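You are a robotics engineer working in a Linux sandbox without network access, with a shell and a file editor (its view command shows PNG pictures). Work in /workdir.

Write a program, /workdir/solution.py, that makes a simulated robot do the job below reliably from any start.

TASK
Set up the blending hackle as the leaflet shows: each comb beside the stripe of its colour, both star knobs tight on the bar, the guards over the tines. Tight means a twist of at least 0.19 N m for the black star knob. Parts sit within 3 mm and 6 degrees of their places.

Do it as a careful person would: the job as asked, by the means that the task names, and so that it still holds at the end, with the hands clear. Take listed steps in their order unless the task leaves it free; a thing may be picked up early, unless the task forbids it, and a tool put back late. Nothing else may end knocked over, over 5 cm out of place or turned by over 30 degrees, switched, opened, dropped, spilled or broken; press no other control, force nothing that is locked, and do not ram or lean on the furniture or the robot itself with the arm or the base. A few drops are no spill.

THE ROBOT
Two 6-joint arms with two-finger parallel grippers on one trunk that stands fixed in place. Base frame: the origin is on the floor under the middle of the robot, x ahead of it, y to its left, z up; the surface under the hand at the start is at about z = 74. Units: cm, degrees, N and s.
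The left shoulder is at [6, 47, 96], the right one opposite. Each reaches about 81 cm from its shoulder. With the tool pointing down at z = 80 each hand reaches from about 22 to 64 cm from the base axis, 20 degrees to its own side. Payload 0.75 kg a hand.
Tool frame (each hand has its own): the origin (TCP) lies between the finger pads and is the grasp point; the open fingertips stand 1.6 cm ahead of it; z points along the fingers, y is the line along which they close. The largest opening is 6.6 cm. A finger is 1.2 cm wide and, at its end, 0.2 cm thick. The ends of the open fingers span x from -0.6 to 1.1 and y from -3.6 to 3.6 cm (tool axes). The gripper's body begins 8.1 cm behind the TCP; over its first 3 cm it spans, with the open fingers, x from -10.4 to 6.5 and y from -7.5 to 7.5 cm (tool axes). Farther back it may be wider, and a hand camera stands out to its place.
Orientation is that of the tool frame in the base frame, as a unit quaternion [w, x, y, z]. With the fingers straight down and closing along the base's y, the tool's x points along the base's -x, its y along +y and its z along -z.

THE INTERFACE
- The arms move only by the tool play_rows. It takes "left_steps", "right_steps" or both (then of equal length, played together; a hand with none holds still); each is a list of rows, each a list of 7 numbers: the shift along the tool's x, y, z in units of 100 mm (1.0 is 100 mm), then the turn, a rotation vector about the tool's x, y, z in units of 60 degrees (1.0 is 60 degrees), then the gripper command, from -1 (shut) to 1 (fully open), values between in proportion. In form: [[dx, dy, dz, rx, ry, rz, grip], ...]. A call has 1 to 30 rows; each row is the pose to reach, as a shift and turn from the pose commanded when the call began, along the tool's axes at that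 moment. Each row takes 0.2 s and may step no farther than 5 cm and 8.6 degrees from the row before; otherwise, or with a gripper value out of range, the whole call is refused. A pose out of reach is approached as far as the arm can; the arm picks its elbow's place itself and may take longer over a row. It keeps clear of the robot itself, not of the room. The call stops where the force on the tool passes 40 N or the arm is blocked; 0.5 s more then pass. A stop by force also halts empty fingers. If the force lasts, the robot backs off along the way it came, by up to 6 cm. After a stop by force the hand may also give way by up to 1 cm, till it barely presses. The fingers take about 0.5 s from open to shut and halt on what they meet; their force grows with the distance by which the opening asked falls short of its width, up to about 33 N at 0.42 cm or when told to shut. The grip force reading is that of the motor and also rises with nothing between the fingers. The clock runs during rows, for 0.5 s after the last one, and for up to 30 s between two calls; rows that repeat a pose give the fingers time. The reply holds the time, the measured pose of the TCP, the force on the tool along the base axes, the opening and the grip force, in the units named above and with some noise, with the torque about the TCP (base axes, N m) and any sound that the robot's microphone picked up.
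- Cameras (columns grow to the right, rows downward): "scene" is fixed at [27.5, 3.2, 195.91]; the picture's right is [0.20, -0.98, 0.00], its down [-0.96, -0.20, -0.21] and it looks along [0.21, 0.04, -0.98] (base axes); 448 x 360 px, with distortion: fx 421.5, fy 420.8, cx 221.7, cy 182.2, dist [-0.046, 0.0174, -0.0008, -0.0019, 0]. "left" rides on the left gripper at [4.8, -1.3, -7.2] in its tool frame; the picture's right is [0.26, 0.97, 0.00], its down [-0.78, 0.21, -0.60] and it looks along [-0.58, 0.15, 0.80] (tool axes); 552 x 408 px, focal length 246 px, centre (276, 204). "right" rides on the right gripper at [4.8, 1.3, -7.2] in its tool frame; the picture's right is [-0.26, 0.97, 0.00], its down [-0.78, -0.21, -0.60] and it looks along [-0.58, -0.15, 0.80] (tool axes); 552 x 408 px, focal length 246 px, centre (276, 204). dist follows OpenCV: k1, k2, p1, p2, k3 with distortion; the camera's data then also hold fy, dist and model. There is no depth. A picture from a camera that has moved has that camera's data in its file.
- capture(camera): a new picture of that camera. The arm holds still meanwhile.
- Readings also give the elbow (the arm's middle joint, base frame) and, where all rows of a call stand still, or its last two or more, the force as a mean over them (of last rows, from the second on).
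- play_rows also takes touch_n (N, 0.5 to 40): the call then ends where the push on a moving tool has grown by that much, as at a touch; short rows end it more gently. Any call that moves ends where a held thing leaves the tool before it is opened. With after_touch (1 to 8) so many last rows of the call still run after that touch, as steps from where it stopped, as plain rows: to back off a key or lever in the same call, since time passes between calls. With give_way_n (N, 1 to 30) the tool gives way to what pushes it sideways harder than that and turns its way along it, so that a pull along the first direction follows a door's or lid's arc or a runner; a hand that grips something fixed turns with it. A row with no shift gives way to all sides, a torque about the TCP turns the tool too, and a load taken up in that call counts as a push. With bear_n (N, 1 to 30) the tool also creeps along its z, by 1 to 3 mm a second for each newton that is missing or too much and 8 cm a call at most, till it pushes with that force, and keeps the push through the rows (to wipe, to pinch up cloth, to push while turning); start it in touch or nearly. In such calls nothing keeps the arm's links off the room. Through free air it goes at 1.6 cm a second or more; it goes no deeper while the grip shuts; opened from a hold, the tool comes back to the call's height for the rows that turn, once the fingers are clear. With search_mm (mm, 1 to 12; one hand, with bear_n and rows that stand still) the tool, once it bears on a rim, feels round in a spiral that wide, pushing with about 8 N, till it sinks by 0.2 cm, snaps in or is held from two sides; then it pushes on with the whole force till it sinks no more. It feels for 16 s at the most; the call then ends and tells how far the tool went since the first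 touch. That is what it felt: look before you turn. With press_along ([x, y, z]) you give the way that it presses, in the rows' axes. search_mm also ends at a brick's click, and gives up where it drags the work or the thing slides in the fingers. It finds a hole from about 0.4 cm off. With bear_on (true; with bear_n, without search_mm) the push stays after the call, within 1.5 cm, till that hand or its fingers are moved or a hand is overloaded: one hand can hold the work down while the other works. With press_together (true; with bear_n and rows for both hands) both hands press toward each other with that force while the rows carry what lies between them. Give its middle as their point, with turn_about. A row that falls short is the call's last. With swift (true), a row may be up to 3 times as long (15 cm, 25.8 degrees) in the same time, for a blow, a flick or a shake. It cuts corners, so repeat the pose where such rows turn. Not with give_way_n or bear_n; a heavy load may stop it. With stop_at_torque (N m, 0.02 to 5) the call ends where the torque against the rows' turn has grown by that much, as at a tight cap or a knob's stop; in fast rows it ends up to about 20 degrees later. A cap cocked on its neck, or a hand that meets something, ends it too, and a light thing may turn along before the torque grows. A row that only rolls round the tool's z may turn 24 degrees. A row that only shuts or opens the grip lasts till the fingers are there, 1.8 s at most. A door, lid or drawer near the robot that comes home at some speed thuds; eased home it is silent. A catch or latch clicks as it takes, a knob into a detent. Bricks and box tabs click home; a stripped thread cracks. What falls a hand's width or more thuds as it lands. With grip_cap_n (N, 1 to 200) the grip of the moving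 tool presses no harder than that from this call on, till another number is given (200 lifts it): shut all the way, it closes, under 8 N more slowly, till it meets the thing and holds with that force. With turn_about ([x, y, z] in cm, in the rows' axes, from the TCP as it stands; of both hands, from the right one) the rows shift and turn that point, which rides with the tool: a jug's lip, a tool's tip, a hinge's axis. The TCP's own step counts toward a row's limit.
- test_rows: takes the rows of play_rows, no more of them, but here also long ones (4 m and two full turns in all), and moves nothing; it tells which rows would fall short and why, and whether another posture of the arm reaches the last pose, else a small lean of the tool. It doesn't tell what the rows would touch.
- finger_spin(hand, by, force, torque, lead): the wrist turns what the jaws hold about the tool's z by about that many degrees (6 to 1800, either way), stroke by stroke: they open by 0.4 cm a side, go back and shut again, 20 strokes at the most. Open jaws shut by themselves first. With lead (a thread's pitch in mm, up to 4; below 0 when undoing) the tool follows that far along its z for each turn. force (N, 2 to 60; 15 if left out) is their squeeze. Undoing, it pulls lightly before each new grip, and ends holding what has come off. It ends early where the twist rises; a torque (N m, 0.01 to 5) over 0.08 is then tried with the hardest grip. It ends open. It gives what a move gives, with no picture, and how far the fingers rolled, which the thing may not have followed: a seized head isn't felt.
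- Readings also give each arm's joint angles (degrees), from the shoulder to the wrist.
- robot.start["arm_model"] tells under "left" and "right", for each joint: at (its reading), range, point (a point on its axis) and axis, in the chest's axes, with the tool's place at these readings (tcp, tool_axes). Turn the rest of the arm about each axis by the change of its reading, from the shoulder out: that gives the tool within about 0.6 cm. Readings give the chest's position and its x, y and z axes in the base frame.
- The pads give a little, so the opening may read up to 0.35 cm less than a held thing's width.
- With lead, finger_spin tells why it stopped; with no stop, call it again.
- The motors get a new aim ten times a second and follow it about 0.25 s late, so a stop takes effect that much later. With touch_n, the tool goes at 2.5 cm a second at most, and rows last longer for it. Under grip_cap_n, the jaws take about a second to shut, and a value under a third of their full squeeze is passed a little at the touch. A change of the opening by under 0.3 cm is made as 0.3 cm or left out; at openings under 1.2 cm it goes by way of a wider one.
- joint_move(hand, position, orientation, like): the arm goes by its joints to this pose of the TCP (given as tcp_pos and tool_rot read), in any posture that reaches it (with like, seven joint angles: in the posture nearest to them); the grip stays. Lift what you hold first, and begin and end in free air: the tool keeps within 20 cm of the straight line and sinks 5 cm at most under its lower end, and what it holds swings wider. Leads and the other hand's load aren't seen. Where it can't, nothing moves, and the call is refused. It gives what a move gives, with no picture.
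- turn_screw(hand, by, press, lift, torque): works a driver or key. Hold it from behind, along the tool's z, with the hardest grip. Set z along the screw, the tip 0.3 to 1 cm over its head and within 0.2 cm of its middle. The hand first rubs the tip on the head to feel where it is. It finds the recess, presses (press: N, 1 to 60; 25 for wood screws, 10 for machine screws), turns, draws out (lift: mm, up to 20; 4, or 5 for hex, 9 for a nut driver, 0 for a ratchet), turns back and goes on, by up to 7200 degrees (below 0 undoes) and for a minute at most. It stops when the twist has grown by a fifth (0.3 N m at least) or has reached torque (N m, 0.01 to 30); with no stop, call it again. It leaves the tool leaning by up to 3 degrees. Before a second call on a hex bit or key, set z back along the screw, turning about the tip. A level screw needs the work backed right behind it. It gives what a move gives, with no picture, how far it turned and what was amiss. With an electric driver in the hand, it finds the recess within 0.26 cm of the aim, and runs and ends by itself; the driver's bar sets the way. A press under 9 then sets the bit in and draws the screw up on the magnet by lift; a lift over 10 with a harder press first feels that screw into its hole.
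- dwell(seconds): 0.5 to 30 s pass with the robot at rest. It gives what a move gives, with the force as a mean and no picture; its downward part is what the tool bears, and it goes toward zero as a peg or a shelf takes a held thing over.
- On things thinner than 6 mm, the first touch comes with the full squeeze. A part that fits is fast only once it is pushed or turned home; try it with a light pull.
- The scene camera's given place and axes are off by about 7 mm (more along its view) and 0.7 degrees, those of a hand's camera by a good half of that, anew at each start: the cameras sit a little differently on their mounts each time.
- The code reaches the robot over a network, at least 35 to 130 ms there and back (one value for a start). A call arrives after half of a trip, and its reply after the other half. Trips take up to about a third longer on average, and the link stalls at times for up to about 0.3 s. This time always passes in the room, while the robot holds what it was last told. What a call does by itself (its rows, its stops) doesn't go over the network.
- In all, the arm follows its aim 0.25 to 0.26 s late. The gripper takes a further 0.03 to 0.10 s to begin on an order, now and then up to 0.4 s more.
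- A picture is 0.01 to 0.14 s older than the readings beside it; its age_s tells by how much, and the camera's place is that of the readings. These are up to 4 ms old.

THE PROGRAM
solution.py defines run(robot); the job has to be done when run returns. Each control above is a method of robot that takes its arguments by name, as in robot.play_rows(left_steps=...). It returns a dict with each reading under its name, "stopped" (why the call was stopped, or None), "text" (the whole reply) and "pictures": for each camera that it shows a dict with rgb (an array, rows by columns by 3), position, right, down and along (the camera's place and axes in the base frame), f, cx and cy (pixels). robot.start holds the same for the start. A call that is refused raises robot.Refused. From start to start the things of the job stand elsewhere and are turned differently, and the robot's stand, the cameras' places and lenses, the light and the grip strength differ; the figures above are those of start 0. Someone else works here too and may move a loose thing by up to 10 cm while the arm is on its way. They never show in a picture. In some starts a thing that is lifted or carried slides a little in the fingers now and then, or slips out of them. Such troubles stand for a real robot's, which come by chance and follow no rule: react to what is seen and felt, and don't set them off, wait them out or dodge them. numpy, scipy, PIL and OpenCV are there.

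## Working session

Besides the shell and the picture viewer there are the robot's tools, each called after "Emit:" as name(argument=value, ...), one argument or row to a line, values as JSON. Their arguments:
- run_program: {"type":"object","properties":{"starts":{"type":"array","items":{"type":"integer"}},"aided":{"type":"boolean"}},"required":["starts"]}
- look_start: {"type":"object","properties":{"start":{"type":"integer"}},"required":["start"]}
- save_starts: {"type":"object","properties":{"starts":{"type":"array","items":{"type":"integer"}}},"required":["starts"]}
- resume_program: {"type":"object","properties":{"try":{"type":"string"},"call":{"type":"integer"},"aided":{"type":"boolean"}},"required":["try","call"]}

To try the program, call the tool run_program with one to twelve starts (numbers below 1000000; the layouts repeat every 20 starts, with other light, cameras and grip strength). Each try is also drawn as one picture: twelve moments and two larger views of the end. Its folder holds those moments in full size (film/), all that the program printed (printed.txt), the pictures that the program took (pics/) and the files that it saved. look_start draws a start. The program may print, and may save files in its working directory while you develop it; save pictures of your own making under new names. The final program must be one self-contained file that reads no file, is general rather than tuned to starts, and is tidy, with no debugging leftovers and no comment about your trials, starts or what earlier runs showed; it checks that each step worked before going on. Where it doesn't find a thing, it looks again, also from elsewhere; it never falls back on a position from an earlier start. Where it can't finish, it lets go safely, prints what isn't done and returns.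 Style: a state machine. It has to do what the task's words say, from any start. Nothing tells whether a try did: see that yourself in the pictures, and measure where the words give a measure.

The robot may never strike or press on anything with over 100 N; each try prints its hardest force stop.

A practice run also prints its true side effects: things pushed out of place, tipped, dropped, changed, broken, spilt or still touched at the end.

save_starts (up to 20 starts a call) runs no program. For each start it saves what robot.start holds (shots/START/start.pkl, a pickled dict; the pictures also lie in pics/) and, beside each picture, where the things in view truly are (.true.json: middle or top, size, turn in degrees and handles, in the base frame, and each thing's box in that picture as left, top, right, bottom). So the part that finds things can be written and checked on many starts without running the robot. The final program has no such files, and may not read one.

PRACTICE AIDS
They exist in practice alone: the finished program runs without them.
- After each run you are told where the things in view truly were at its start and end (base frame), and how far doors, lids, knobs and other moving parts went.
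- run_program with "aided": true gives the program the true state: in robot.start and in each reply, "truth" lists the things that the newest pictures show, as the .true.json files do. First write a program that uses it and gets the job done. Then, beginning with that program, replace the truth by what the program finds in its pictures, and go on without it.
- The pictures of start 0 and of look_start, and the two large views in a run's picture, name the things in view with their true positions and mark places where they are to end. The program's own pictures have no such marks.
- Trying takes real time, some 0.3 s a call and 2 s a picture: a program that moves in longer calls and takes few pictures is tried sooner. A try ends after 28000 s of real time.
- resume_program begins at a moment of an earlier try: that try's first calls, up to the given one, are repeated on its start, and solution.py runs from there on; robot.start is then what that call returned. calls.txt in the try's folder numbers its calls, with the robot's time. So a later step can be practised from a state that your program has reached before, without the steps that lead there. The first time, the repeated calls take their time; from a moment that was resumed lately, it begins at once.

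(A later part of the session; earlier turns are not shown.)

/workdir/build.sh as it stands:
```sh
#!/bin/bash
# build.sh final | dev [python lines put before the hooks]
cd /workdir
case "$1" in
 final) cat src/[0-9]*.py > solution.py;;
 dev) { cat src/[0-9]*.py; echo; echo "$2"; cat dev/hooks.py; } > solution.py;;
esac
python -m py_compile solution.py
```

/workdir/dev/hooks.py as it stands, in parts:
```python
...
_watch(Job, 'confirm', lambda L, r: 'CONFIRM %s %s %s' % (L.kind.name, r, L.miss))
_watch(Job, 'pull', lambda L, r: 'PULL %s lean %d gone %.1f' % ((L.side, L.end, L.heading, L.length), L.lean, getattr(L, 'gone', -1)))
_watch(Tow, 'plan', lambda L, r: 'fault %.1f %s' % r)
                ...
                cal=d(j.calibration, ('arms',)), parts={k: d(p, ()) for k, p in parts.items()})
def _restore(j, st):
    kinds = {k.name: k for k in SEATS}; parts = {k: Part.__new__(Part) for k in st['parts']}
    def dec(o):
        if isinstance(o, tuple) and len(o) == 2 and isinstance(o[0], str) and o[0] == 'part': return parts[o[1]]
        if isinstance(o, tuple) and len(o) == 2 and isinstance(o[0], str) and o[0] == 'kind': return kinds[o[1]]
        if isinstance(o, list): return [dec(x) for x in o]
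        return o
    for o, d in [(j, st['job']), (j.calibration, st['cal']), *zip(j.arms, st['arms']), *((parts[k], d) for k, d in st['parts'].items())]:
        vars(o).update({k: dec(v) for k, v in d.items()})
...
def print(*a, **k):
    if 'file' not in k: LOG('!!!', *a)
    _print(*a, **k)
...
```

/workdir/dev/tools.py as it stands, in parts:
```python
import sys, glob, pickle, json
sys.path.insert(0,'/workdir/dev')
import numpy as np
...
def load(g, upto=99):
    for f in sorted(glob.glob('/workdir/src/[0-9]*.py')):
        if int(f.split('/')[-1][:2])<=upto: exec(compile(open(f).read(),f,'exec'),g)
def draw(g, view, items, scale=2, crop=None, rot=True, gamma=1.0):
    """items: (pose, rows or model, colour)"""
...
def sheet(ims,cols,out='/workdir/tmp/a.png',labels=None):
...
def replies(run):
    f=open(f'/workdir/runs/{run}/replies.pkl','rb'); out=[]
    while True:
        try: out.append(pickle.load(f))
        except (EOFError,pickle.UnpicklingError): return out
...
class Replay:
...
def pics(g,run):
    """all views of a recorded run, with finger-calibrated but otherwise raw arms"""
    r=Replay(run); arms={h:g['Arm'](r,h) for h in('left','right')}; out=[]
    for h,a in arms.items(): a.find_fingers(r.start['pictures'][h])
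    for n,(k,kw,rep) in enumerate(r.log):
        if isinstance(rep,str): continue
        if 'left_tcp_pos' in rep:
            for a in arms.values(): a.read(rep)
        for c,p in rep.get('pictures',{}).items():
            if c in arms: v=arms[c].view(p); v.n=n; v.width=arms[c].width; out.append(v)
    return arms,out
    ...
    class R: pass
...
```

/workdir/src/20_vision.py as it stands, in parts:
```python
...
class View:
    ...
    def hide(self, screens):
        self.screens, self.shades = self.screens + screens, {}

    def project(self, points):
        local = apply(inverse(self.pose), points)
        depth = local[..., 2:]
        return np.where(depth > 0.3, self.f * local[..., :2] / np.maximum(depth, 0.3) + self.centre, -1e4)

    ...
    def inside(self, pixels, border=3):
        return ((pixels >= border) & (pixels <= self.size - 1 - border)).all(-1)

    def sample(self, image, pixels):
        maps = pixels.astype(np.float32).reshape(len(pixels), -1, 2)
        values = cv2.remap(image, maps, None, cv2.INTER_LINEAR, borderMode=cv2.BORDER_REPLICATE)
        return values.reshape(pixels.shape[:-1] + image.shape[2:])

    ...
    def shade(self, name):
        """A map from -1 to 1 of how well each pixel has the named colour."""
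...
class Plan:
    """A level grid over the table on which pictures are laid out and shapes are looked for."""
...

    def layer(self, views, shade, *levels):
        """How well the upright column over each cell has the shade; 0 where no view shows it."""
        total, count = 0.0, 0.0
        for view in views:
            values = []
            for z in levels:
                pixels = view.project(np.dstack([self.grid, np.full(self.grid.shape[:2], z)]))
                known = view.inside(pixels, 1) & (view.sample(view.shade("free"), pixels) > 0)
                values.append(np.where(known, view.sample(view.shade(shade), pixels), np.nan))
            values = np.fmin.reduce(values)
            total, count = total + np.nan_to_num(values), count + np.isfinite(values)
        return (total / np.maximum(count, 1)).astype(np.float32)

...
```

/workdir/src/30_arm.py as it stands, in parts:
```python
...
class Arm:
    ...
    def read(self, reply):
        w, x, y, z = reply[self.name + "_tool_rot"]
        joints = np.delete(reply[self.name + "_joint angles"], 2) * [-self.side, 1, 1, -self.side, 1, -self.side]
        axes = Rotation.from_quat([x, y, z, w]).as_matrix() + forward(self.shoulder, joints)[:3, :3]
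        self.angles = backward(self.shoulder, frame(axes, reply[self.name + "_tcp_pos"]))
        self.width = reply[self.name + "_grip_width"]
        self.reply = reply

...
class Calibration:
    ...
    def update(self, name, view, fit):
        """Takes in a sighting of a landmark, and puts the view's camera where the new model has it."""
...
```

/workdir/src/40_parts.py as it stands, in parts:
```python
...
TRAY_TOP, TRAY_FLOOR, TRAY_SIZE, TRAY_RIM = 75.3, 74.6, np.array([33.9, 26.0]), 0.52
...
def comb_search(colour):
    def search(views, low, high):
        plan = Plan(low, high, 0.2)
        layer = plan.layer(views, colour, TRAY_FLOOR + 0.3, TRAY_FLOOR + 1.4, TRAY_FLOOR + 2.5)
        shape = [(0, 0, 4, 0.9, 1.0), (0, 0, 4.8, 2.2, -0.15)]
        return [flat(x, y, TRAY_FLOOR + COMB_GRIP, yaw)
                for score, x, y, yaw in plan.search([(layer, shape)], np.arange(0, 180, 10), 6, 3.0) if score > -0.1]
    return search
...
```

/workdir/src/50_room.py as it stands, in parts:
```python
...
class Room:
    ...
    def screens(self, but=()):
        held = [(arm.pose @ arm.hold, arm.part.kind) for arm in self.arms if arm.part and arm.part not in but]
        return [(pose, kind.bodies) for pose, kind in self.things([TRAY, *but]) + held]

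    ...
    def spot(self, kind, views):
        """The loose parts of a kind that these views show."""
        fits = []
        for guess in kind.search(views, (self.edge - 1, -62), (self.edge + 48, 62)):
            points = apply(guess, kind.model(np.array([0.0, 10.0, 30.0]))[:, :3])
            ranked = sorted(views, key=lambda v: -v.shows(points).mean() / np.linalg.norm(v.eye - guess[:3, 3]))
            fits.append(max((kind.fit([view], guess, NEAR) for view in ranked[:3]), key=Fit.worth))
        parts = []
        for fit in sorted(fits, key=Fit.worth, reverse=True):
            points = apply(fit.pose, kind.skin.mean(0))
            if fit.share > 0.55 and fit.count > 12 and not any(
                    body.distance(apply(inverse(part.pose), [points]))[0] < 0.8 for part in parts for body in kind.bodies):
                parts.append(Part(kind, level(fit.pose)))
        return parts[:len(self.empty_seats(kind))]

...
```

```bash
cd /workdir && sed -n 1,140p runs/019_start1/log.txt | cut -c1-190
```

```text
=== CALIBRATE #0 t0 real 0
=== SURVEY #0 t0 real 0
    #1 t3 l rows 9 tip [ 29.    34.89 105.94] miss [-0.   -0.11 -0.06] lean 9 w 6.6 F [4.8, -4.5, 3.9] 
    #1 t3 r rows 11 tip [ 29.02 -34.85 106.06] miss [0.02 0.15 0.06] lean 10 w 6.6 F [4.8, 4.0, 3.6] 
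    #2 t4 l rows 2 tip [ 28.97  35.   106.04] miss [-0.03 -0.    0.04] lean 10 w 6.6 F [4.9, -3.4, 4.3] 
    #2 t4 r rows 2 tip [ 28.99 -35.   105.98] miss [-0.01 -0.   -0.02] lean 10 w 6.6 F [5.7, 4.4, 4.8] 
  see_tray #3l share 0.98 n 202 [42.25 34.31 74.99] yaw 6 tilt 1 surprise 0
  see_tray #4r share 0.97 n 195 [ 41.56 -32.52  75.23] yaw -5 tilt 1 surprise 0
    #5 t8 l rows 15 tip [ 41.92  52.01 103.87] miss [-0.08  0.01 -0.13] lean 0 w 6.6 F [-5.9, -1.4, -3.1] 
    #5 t8 r rows 15 tip [ 41.92 -51.95 103.8 ] miss [-0.08  0.05 -0.2 ] lean 0 w 6.6 F [-7.6, 0.3, -4.8] 
  see_tray #6l share 0.98 n 265 [43.54 33.96 75.55] yaw 6 tilt 1 surprise 1
  see_block #6l share 0.89 n 216 [45.7   1.75 77.6 ] yaw -136 tilt 0 surprise 0 resid [-0.1  -0.14  0.13 -0.01  0.27  0.22]
  see_tray #7r share 0.81 n 227 [ 42.22 -33.45  75.39] yaw -5 tilt 1 surprise 2
  see_block #7r share 0.95 n 225 [44.85  0.71 77.6 ] yaw -137 tilt 0 surprise 3 resid [ 0.16  0.14  0.08 -0.47 -0.28  0.4 ]
    #8 t12 l rows 8 tip [ 42.05  35.13 103.9 ] miss [ 0.05  0.13 -0.1 ] lean 0 w 6.6 F [-6.7, 2.8, -4.3] 
    #8 t12 r rows 8 tip [ 41.96 -35.22 103.87] miss [-0.04 -0.22 -0.13] lean 0 w 6.6 F [-7.2, -3.6, -4.2] 
  see_tray #9l share 0.89 n 173 [43.22 33.5  75.28] yaw 4 tilt 0 surprise 1
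  see_block #9l share 0.96 n 280 [45.    0.64 77.6 ] yaw -137 tilt 0 surprise 0 resid [-0.   -0.   -0.02  0.24  0.41  0.11]
  see_tray #10r share 0.92 n 189 [ 42.64 -33.14  75.34] yaw -7 tilt 1 surprise 1
  see_block #10r share 0.98 n 278 [45.21  0.73 77.6 ] yaw -137 tilt 0 surprise 0 resid [ 0.04  0.05  0.06 -0.09 -0.26  0.17]
    #11 t14 l rows 9 tip [ 38.01  17.19 103.94] miss [ 0.01  0.19 -0.06] lean 4 w 6.6 F [-8.4, 6.7, -2.9] 
  see_block #12l share 1.00 n 363 [45.2   0.71 77.6 ] yaw -137 tilt 0 surprise 1 resid [ 0.02  0.05 -0.12  0.62 -0.02 -0.05]
    #13 t17 l rows 9 tip [ 42.19  34.68 104.07] miss [ 0.19 -0.32  0.07] lean 0 w 6.6 F [9.4, -3.4, 2.6] 
    #14 t19 r rows 9 tip [ 38.08 -17.12 103.97] miss [ 0.08 -0.12 -0.03] lean 5 w 6.6 F [-8.7, -8.1, -5.5] 
  see_block #15r share 0.99 n 358 [45.16  0.72 77.6 ] yaw -137 tilt 0 surprise 0 resid [-0.01 -0.01 -0.04 -0.16 -0.24 -0.06]
    #16 t22 r rows 9 tip [ 41.99 -34.85 104.19] miss [-0.01  0.15  0.19] lean 0 w 6.6 F [11.9, 3.9, 3.4] 
  spot  share 0.00 n 0 blue comb edge 22.4 
      [30.53 26.9  80.98] yaw 119 tilt 0 0.93 25
      [49.22 32.17 80.98] yaw 136 tilt 0 0.94 34
      [56.42 24.69 81.36] yaw 80 tilt 1 1.00 25
      [ 36.4  -11.32  81.22] yaw 128 tilt 0 0.05 1
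      [57.37  8.2  81.3 ] yaw 130 tilt 0 0.00 0
      [32.77 -6.8  81.3 ] yaw 130 tilt 0 0.00 0
      -> 3
  spot  share 0.00 n 0 red comb edge 22.4 
      [36.77 24.9  81.03] yaw 106 tilt 1 0.93 25
      [39.4  40.53 81.3 ] yaw 74 tilt 1 0.91 29
      [54.84 36.31 81.07] yaw 169 tilt 0 0.94 33
      [30.63 38.27 81.36] yaw 128 tilt 0 0.92 12
      [ 36.77 -11.    81.3 ] yaw 130 tilt 0 0.00 0
      [57.12  7.95 81.2 ] yaw 134 tilt 0 0.89 8
      -> 3
  spot  share 0.46 n 48 bar edge 22.4 
      [69.31 -5.23 75.89] yaw 92 tilt 1 0.46 50
      [ 42.57 -24.18  76.21] yaw 174 tilt 3 0.82 110
      [ 43.73 -24.38  76.29] yaw 174 tilt 3 0.96 135
      [69.41 -3.19 75.64] yaw 92 tilt 1 0.46 48
      [69.43 -4.96 75.72] yaw 89 tilt 5 0.49 52
      -> 1
  spot  share 0.23 n 10 knob edge 22.4 
      [53.89 62.05 76.97] yaw 40 tilt 0 0.42 14
      [21.78 10.96 76.2 ] yaw 38 tilt 0 0.45 5
      [58.8  61.58 76.5 ] yaw 2 tilt 0 0.55 18
      [21.64 -8.74 76.49] yaw 12 tilt 0 0.27 12
      [ 21.52 -15.38  76.44] yaw -18 tilt 0 0.23 10
      [62.71 61.81 76.63] yaw 19 tilt 0 0.45 14
      -> 0
  spot  share 0.31 n 19 guard edge 22.4 
      [ 42.   -36.29  78.69] yaw 174 tilt 2 0.97 91
      [22.26  1.32 78.08] yaw 90 tilt 0 0.35 20
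      [22.26 -1.78 78.15] yaw 90 tilt 0 0.31 19
      [21.92  0.68 78.01] yaw 90 tilt 4 0.72 23
      [ 43.03 -30.39  77.82] yaw 174 tilt 1 0.92 103
      -> 2
=== CHOOSE #16 t22 real 20
=== TOW #16 t22 real 20
  plan   fault 0.0 [  1.  -1. 165.  14.]
  plan   fault 0.0 [  1.  -1. 165.  14.]
    #17 t33 r rows 15 tip [ 29.05 -34.99 106.02] miss [0.05 0.01 0.02] lean 10 w 6.6 F [6.6, 3.3, 5.3] 
    #18 t36 l rows 14 tip [53.4   9.37 84.17] miss [-0.15 -0.09  0.13] lean 8 w 4.0 F [2.3, -3.4, 4.3] 
  see_block #19l share 0.96 n 236 [45.25  0.65 77.6 ] yaw -137 tilt 0 surprise 1 resid [ 0.01  0.02  0.02 -0.37 -0.15 -0.11]
    #20 t39 l rows 8 tip [54.15  8.93 77.82] miss [-0.17  0.12 -0.24] lean 7 w 2.21 F [-14.7, 11.2, 2.0] 
    #21 grip l 0.0 -> 0.62 30.9
    #22 t42 l rows 4 tip [53.91  9.35 77.85] miss [ 0.55  0.28 -0.22] lean 8 w 0.65 F [30.8, -22.1, -11.2] push [-1.12 -0.19  3.43] twist 0.01
    #23 t43 l rows 3 tip [53.62  9.72 77.84] miss [ 0.68  0.54 -0.23] lean 8 w 0.65 F [29.5, -19.9, -11.9] push [-8.89  4.09 12.86] twist 0.01
    #24 t45 l rows 4 tip [52.36 10.95 77.74] miss [ 0.75  1.41 -0.32] lean 7 w 0.62 F [23.9, -10.7, -10.1] push [-9.86  1.32 10.58] twist 0.03
    #25 t46 l rows 5 tip [50.86 11.38 77.71] miss [ 0.74  1.45 -0.36] lean 7 w 0.62 F [23.3, -7.2, -9.3] push [-6.6  -4.8   5.49] twist 0.04
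    #26 t48 l rows 5 tip [48.7  10.53 77.79] miss [ 0.08  0.19 -0.27] lean 8 w 0.62 F [19.4, -6.0, -10.8] push [-5.67 -5.74  6.85] twist 0.05
    #27 t49 l rows 4 tip [46.37 10.36 77.81] miss [-0.44 -0.46 -0.26] lean 8 w 0.62 F [19.3, -6.6, -13.4] push [-4.19 -5.04  6.91] twist 0.09
    #28 t51 l rows 4 tip [44.62 11.34 77.78] miss [-0.07 -0.05 -0.28] lean 8 w 0.62 F [17.3, -7.6, -12.4] push [-4.66 -4.02  9.05] twist 0.05
    #29 t52 l rows 4 tip [42.93 12.12 77.73] miss [ 0.12  0.22 -0.33] lean 8 w 0.62 F [15.9, -6.2, -12.8] push [-6.61 -2.57 11.61] twist 0.12
    #30 t54 l rows 4 tip [40.95 12.61 77.68] miss [-0.09  0.23 -0.39] lean 7 w 0.62 F [14.5, -4.7, -11.6] push [-4.08 -5.11  6.69] twist 0.09
    #31 t54 l rows 1 tip [40.95 12.6  77.68] miss [ 0.   -0.01  0.  ] lean 7 w 0.62 F [6.1, -5.0, -5.2] push [-1.83  1.78  2.85] twist 0.04
    #32 grip l 2.4 -> 2.42 0.0
    #33 t58 l rows 5 tip [41.08 12.82 80.73] miss [ 0.22 -0.08 -0.  ] lean 8 w 4.0 F [6.3, -7.1, -4.9] 
    #34 t60 l rows 11 tip [ 37.84  16.99 103.68] miss [-0.16 -0.01 -0.32] lean 5 w 4.0 F [0.5, -1.3, -5.3] 
  see_block #35l share 1.00 n 324 [37.14  1.25 77.6 ] yaw -107 tilt 0 surprise 1 resid [ 0.04  0.01 -0.15  2.    0.15  0.01]
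  pull   PULL (np.float64(1.0), np.float64(-1.0), np.float64(165.0), np.float64(14.0)) lean 8 gone 13.8
=== TOW #35 t60 real 50
  plan   fault 0.0 None
  plan   fault 0.0 None
=== CHOOSE #35 t60 real 52
=== COMB #35 t60 real 52
    #36 t66 l rows 10 tip [30.3  27.62 85.62] miss [ 0.23 -0.09  0.23] lean 13 w 4.0 F [0.9, -1.0, 4.4] 
  sight #37l share 0.96 n 65 blue comb [30.92 27.05 81.04] yaw 122 tilt 1 off [-0.06 -0.41  0.06 -0.05 -0.82  2.96]
    #38 grip l 1.6 -> 1.61 0.1
    #39 t70 l rows 7 tip [30.96 27.   81.14] miss [ 0.05 -0.06  0.1 ] lean 11 w 1.61 F [1.8, -1.0, 3.9] 
    #40 grip l 0.0 -> 0.13 31.0
    #41 t73 l rows 5 tip [30.69 27.2  83.78] miss [-0.25  0.19 -0.31] lean 11 w 0.13 F [-1.4, -0.1, -7.1] 
  see_held #42l share 0.89 n 72 blue comb moved [ 0.   -0.02 -0.15  0.07  0.35  0.65]
    #43 t78 l rows 22 tip [36.92 -5.61 94.78] miss [ 0.21  0.13 -0.1 ] lean 16 w 0.13 F [-11.3, 16.3, -5.7] 
  see_held #44l share 0.91 n 73 blue comb moved [ 0.01 -0.06  0.02  0.58  0.02  0.84]
  see_block #44l share 1.00 n 98 [37.17  1.25 77.6 ] yaw -107 tilt 0 surprise 0 resid [-0.03  0.01 -0.02 -0.15 -0.2  -0.08]
  aim #44l  MISS [ 0.53 -0.52 11.67]
    #45 t81 l rows 9 tip [36.6  -5.79 85.53] miss [-0.1  -0.08  0.17] lean 12 w 0.13 F [-0.3, 0.2, 3.0] 
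  see_held #46l share 0.99 n 81 blue comb moved [-0.02 -0.06  0.18  0.82 -0.97  0.53]
  see_block #46l share 1.00 n 208 [37.15  1.26 77.6 ] yaw -107 tilt 0 surprise 0 resid [ 0.01 -0.01 -0.03  0.34 -0.21 -0.  ]
  aim #46l  MISS [-0.06  0.03  2.57]
    #47 t82 l rows 4 tip [36.59 -5.81 84.46] miss [-0.08 -0.11 -0.01] lean 13 w 0.13 F [13.5, -20.3, -1.7] 
  see_held #48l share 0.96 n 80 blue comb moved [-0.03 -0.06  0.25  0.87 -1.19  0.45]
  see_block #48l share 1.00 n 209 [37.15  1.27 77.6 ] yaw -107 tilt 0 surprise 0 resid [ 0.   -0.   -0.02  0.17 -0.15 -0.02]
  aim #48l  MISS [-0.08 -0.08  1.56]
    #49 t84 l rows 6 tip [36.83 -5.72 83.18] miss [ 0.15 -0.04  0.48] lean 13 w 0.13 F [3.9, -5.6, 9.2] push [ 3.88 -7.22 -8.67] twist 0.00
  see_block #50l share 1.00 n 241 [37.15  1.27 77.6 ] yaw -107 tilt 0 surprise 0 resid [-0.    0.03 -0.02  0.34 -0.12 -0.03]
  aim #50l  MISS [ 0.11 -0.04  0.29]
    #51 grip l 1.6 -> 1.53 0.1
    #52 t88 l rows 5 tip [36.75 -5.68 86.37] miss [-0.05  0.05 -0.3 ] lean 13 w 1.53 F [1.3, -1.1, -5.6] 
  see_block #53l share 1.00 n 214 [37.15  1.27 77.6 ] yaw -107 tilt 0 surprise 0 resid [ 0.   -0.01 -0.01 -0.04  0.03  0.02]
  confirm #53l share 0.98 n 65 CONFIRM blue comb True [ 0.04 -0.07  0.41  0.68 -0.83  0.38]
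=== CHOOSE #53 t88 real 74
=== COMB #53 t88 real 74
    #54 t92 l rows 17 tip [48.92 32.36 85.65] miss [ 0.05 -0.14  0.19] lean 7 w 4.03 F [0.8, -1.3, 3.7] 
  sight #55l share 0.93 n 56 blue comb [49.33 32.05 80.93] yaw 136 tilt 1 off [-0.16  0.01 -0.05  0.43 -0.43 -0.12]
    #56 grip l 1.6 -> 1.53 0.0
    #57 t96 l rows 6 tip [49.44 32.12 81.03] miss [0.11 0.08 0.1 ] lean 6 w 1.53 F [0.7, -0.2, 2.6] 
    #58 grip l 0.0 -> 0.13 31.4
    #59 t98 l rows 5 tip [49.21 32.05 83.53] miss [-0.2   0.06 -0.44] lean 5 w 0.13 F [0.3, -1.1, -6.7] 
  see_held #60l share 0.92 n 70 blue comb moved [ 0.02 -0.04  0.   -0.05  0.36  0.21]
    #61 t104 l rows 22 tip [38.07 -1.32 94.64] miss [0.03 0.16 0.04] lean 7 w 0.13 F [-10.2, 14.0, -4.3] 
  see_held #62l share 0.71 n 54 blue comb moved [-0.02 -0.06  0.19  0.53 -0.4  -0.09]
  see_block #62l share 1.00 n 223 [37.15  1.28 77.6 ] yaw -107 tilt 0 surprise 0 resid [-0.02 -0.   -0.02  0.26 -0.22 -0.06]
  aim #62l  MISS [ 0.14 -0.01 11.69]
    #63 t106 l rows 9 tip [37.95 -1.48 85.3 ] miss [-0.09 -0.07  0.14] lean 7 w 0.13 F [2.4, -3.8, 2.5] 
  see_held #64l share 0.79 n 59 blue comb moved [-0.01 -0.05  0.22  0.6  -0.58 -0.18]
  see_block #64l share 1.00 n 300 [37.15  1.27 77.6 ] yaw -107 tilt 0 surprise 0 resid [ 0.01  0.01 -0.    0.22  0.02 -0.09]
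  aim #64l  MISS [-0.08  0.02  2.38]
    #65 t108 l rows 3 tip [37.97 -1.55 84.56] miss [-0.07 -0.07  0.14] lean 7 w 0.13 F [3.0, -2.8, 3.4] 
  see_held #66l share 0.71 n 54 blue comb moved [-0.02 -0.05  0.2   0.62 -0.65 -0.18]
  see_block #66l share 1.00 n 304 [37.16  1.28 77.6 ] yaw -107 tilt 0 surprise 0 resid [-0.02  0.02  0.01  0.36  0.01 -0.02]
  aim #66l  MISS [-0.09 -0.11  1.62]
```

```bash
cd /workdir && cat > dev/play.py <<'EOF'
"""replays a recorded run through the present dev build; gives its globals"""
import sys; sys.path.insert(0,'/workdir/dev')
import tools, glob, numpy as np, re, pickle
def fresh(log='/workdir/tmp/log.txt', pre=''):
    g={'LOGNAME':log}
    for f in sorted(glob.glob('/workdir/src/[0-9]*.py')): exec(compile(open(f).read(),f,'exec'),g)
    exec(pre,g); exec(compile(open('/workdir/dev/hooks.py').read(),'hooks','exec'),g); return g
def replay(run,upto=None,pre='',g=None):
    g=g or fresh(pre=pre)
    try: g['run'](tools.Replay(run,upto))
    except tools.EndOfReplay as e: print('end of replay',e)
    return g
def states(run):
    f=open(f'/workdir/runs/{run}/states.pkl','rb'); out=[]
    while True:
        try: out.append(pickle.load(f))
        except EOFError: return out
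def survey_views(g,run,k=0):
    """a job after the k-th survey of a run, and that survey's views (screens not yet added)"""
    S=states(run); i=[n for n,s in enumerate(S) if s[1]=='SURVEY'][k]; R=tools.replies(run)
    class Rb: start=R[0][2]; Refused=Exception
    j=g['Job'](Rb); after=S[i+1] if i+1<len(S) else None
    g['_restore'](j,after[2]); V=[]; n=0
    for name,kw,rep in R[1:]:
        if isinstance(rep,str): continue
        n+=1
        if n>after[0]: break
        if 'left_tcp_pos' in rep:
            for a in j.arms: a.read(rep)
        if n>S[i][0]:
            for c,p in rep.get('pictures',{}).items():
                a=getattr(j,c); v=g['_view'](a,p); v.n=n; V.append(v)
    j.loose=[]; return j,V
EOF
cat > tmp/s1.py <<'EOF'
import sys; sys.path.insert(0,'dev')
from play import *; from tools import *
g=fresh(); globals().update({k:v for k,v in g.items() if k not in('print','run')})
j,V=survey_views(g,'019_start1')
for v in V: v.hide(j.screens())
low,high=(j.edge-1,-62),(j.edge+48,62)
ims=[]
for colour in('blue','red'):
    plan=Plan(low,high,.2); layer=plan.layer(V,colour,TRAY_FLOOR+.3,TRAY_FLOOR+1.4,TRAY_FLOOR+2.5)
    print(np.array(plan.search([(layer,[(0,0,4,.9,1.),(0,0,4.8,2.2,-.15)])],np.arange(0,180,10),8,3.)))
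    ims.append(np.dstack([(layer[::-1,::-1]+1)*127]*3).astype('u1'))
sheet([draw(g,v,[],scale=1,gamma=.8) for v in V if v.arm.name=='left']+ims,2)
EOF
python tmp/s1.py
```

```text
[[  0.7   30.57  27.4  110.  ]
 [  0.64  48.97  32.4  130.  ]
 [  0.59  56.17  25.    80.  ]
 [  0.12  36.77 -11.   130.  ]
 [  0.11  57.37   8.2  130.  ]
 [  0.11  32.77  -6.8  130.  ]
 [  0.11  51.17  12.6   40.  ]
 [  0.1   43.37  -7.    40.  ]]
[[  0.65  36.77  24.8  110.  ]
 [  0.64  39.37  40.8   80.  ]
 [  0.49  54.57  36.4  160.  ]
 [  0.31  31.17  38.2   90.  ]
 [  0.12  36.77 -11.   130.  ]
 [  0.11  57.37   8.2  130.  ]
 [  0.11  32.77  -6.8  130.  ]
 [  0.11  51.17  12.6   40.  ]]
```

View /workdir/tmp/a.png

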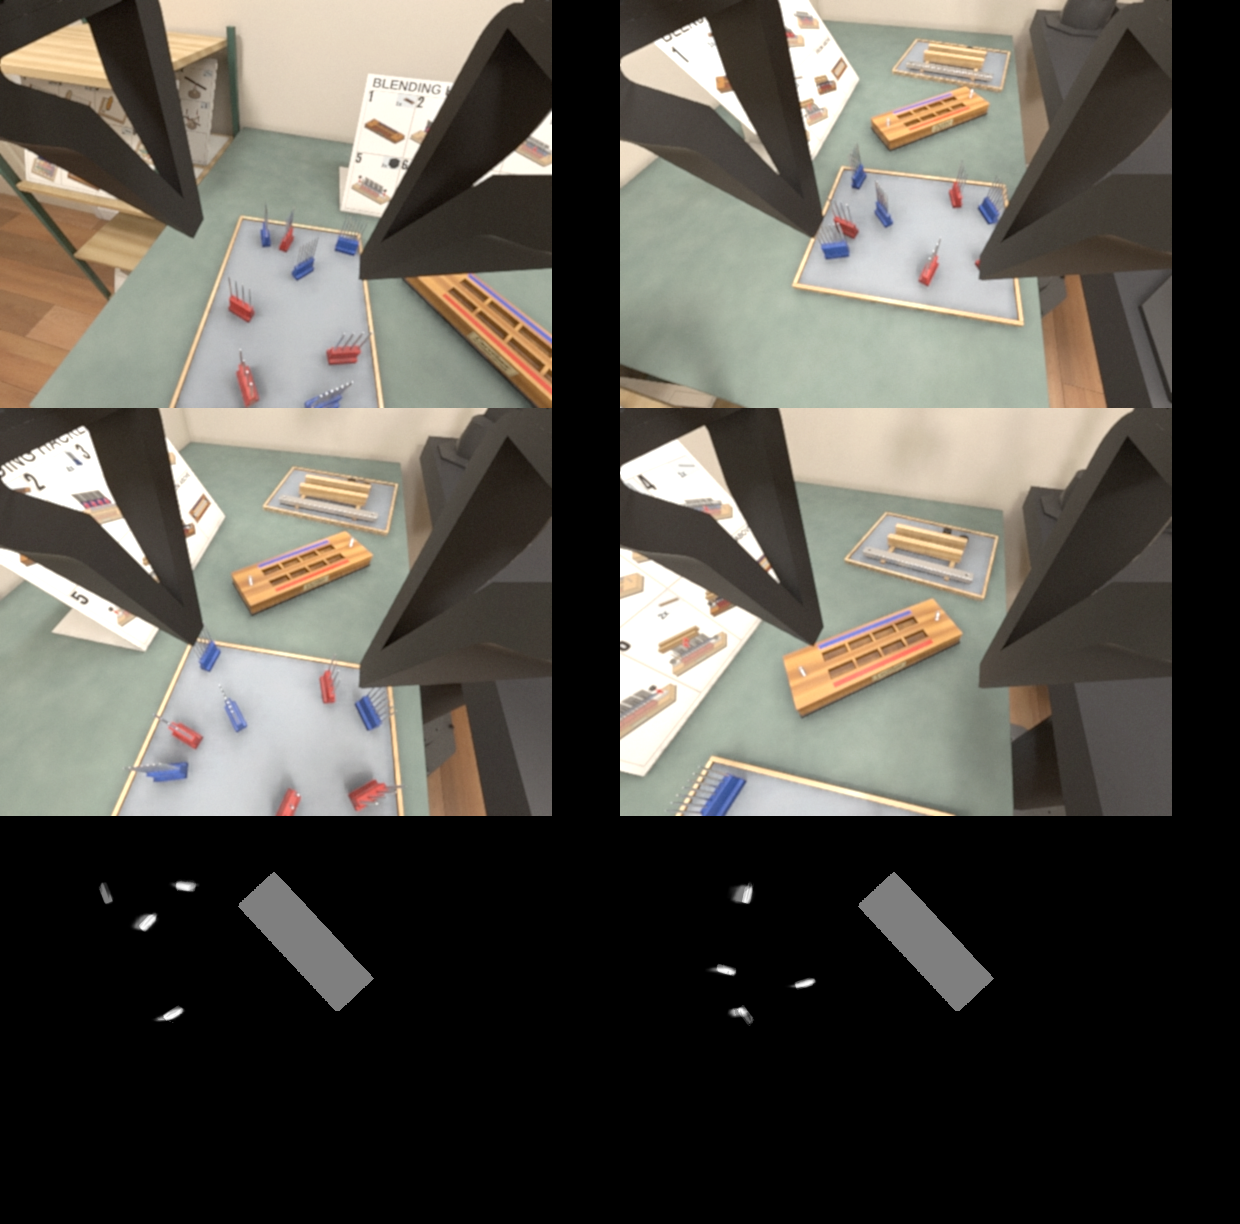

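```bash
cd /workdir && cat > dev/ed.py <<'EOF'
def sub(path, a, b, count=1):
    path='/workdir/'+path; s = open(path).read(); assert a in s, (path, a); open(path, 'w').write(s.replace(a, b, count))
def between(path, a, b, new):
    path='/workdir/'+path; s = open(path).read(); i = s.index(a); j = s.index(b, i) if b else len(s); open(path, 'w').write(s[:i] + new + s[j:])
EOF
python - <<'EOF'
import sys; sys.path.insert(0,'dev')
from ed import *
between('src/20_vision.py','    def layer(','    def search(','''    def layer(self, views, shade, *levels, unseen=0.0):
        """How well the upright column over each cell has the shade, mainly by the nearest views that show it."""
        total, weights = 1e-9 * unseen, 1e-9
        for view in views:
            values = []
            for z in levels:
                points = np.dstack([self.grid, np.full(self.grid.shape[:2], z)])
                pixels = view.project(points)
                known = view.inside(pixels, 1) & (view.sample(view.shade("free"), pixels) > 0)
                values.append(np.where(known, view.sample(view.shade(shade), pixels), np.nan))
            weight = np.isfinite(values).mean(0) ** 2 * (30 / np.linalg.norm(points - view.eye, axis=2)) ** 5
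            total, weights = total + weight * np.nan_to_num(np.fmin.reduce(values)), weights + weight
        return (total / weights).astype(np.float32)

''')
sub('src/40_parts.py','TRAY_FLOOR + 1.4, TRAY_FLOOR + 2.5)','TRAY_FLOOR + 1.4, TRAY_FLOOR + 2.5, unseen=-1)')
sub('src/40_parts.py','if score > -0.1]','if score > -0.3]')
sub('src/50_room.py','(self.edge - 1, -62), (self.edge + 48, 62)','(self.edge + 0.5, -58), (self.edge + 46, 58)')
sub('dev/hooks.py',"(L.side, L.end, L.heading, L.length), L.lean","np.array([L.side, L.end, L.heading, L.length]), L.lean")
EOF
./build.sh dev "STOP = lambda j, s: s is State.COMB or j.setbacks > 1"
```

```text
(no output)
```

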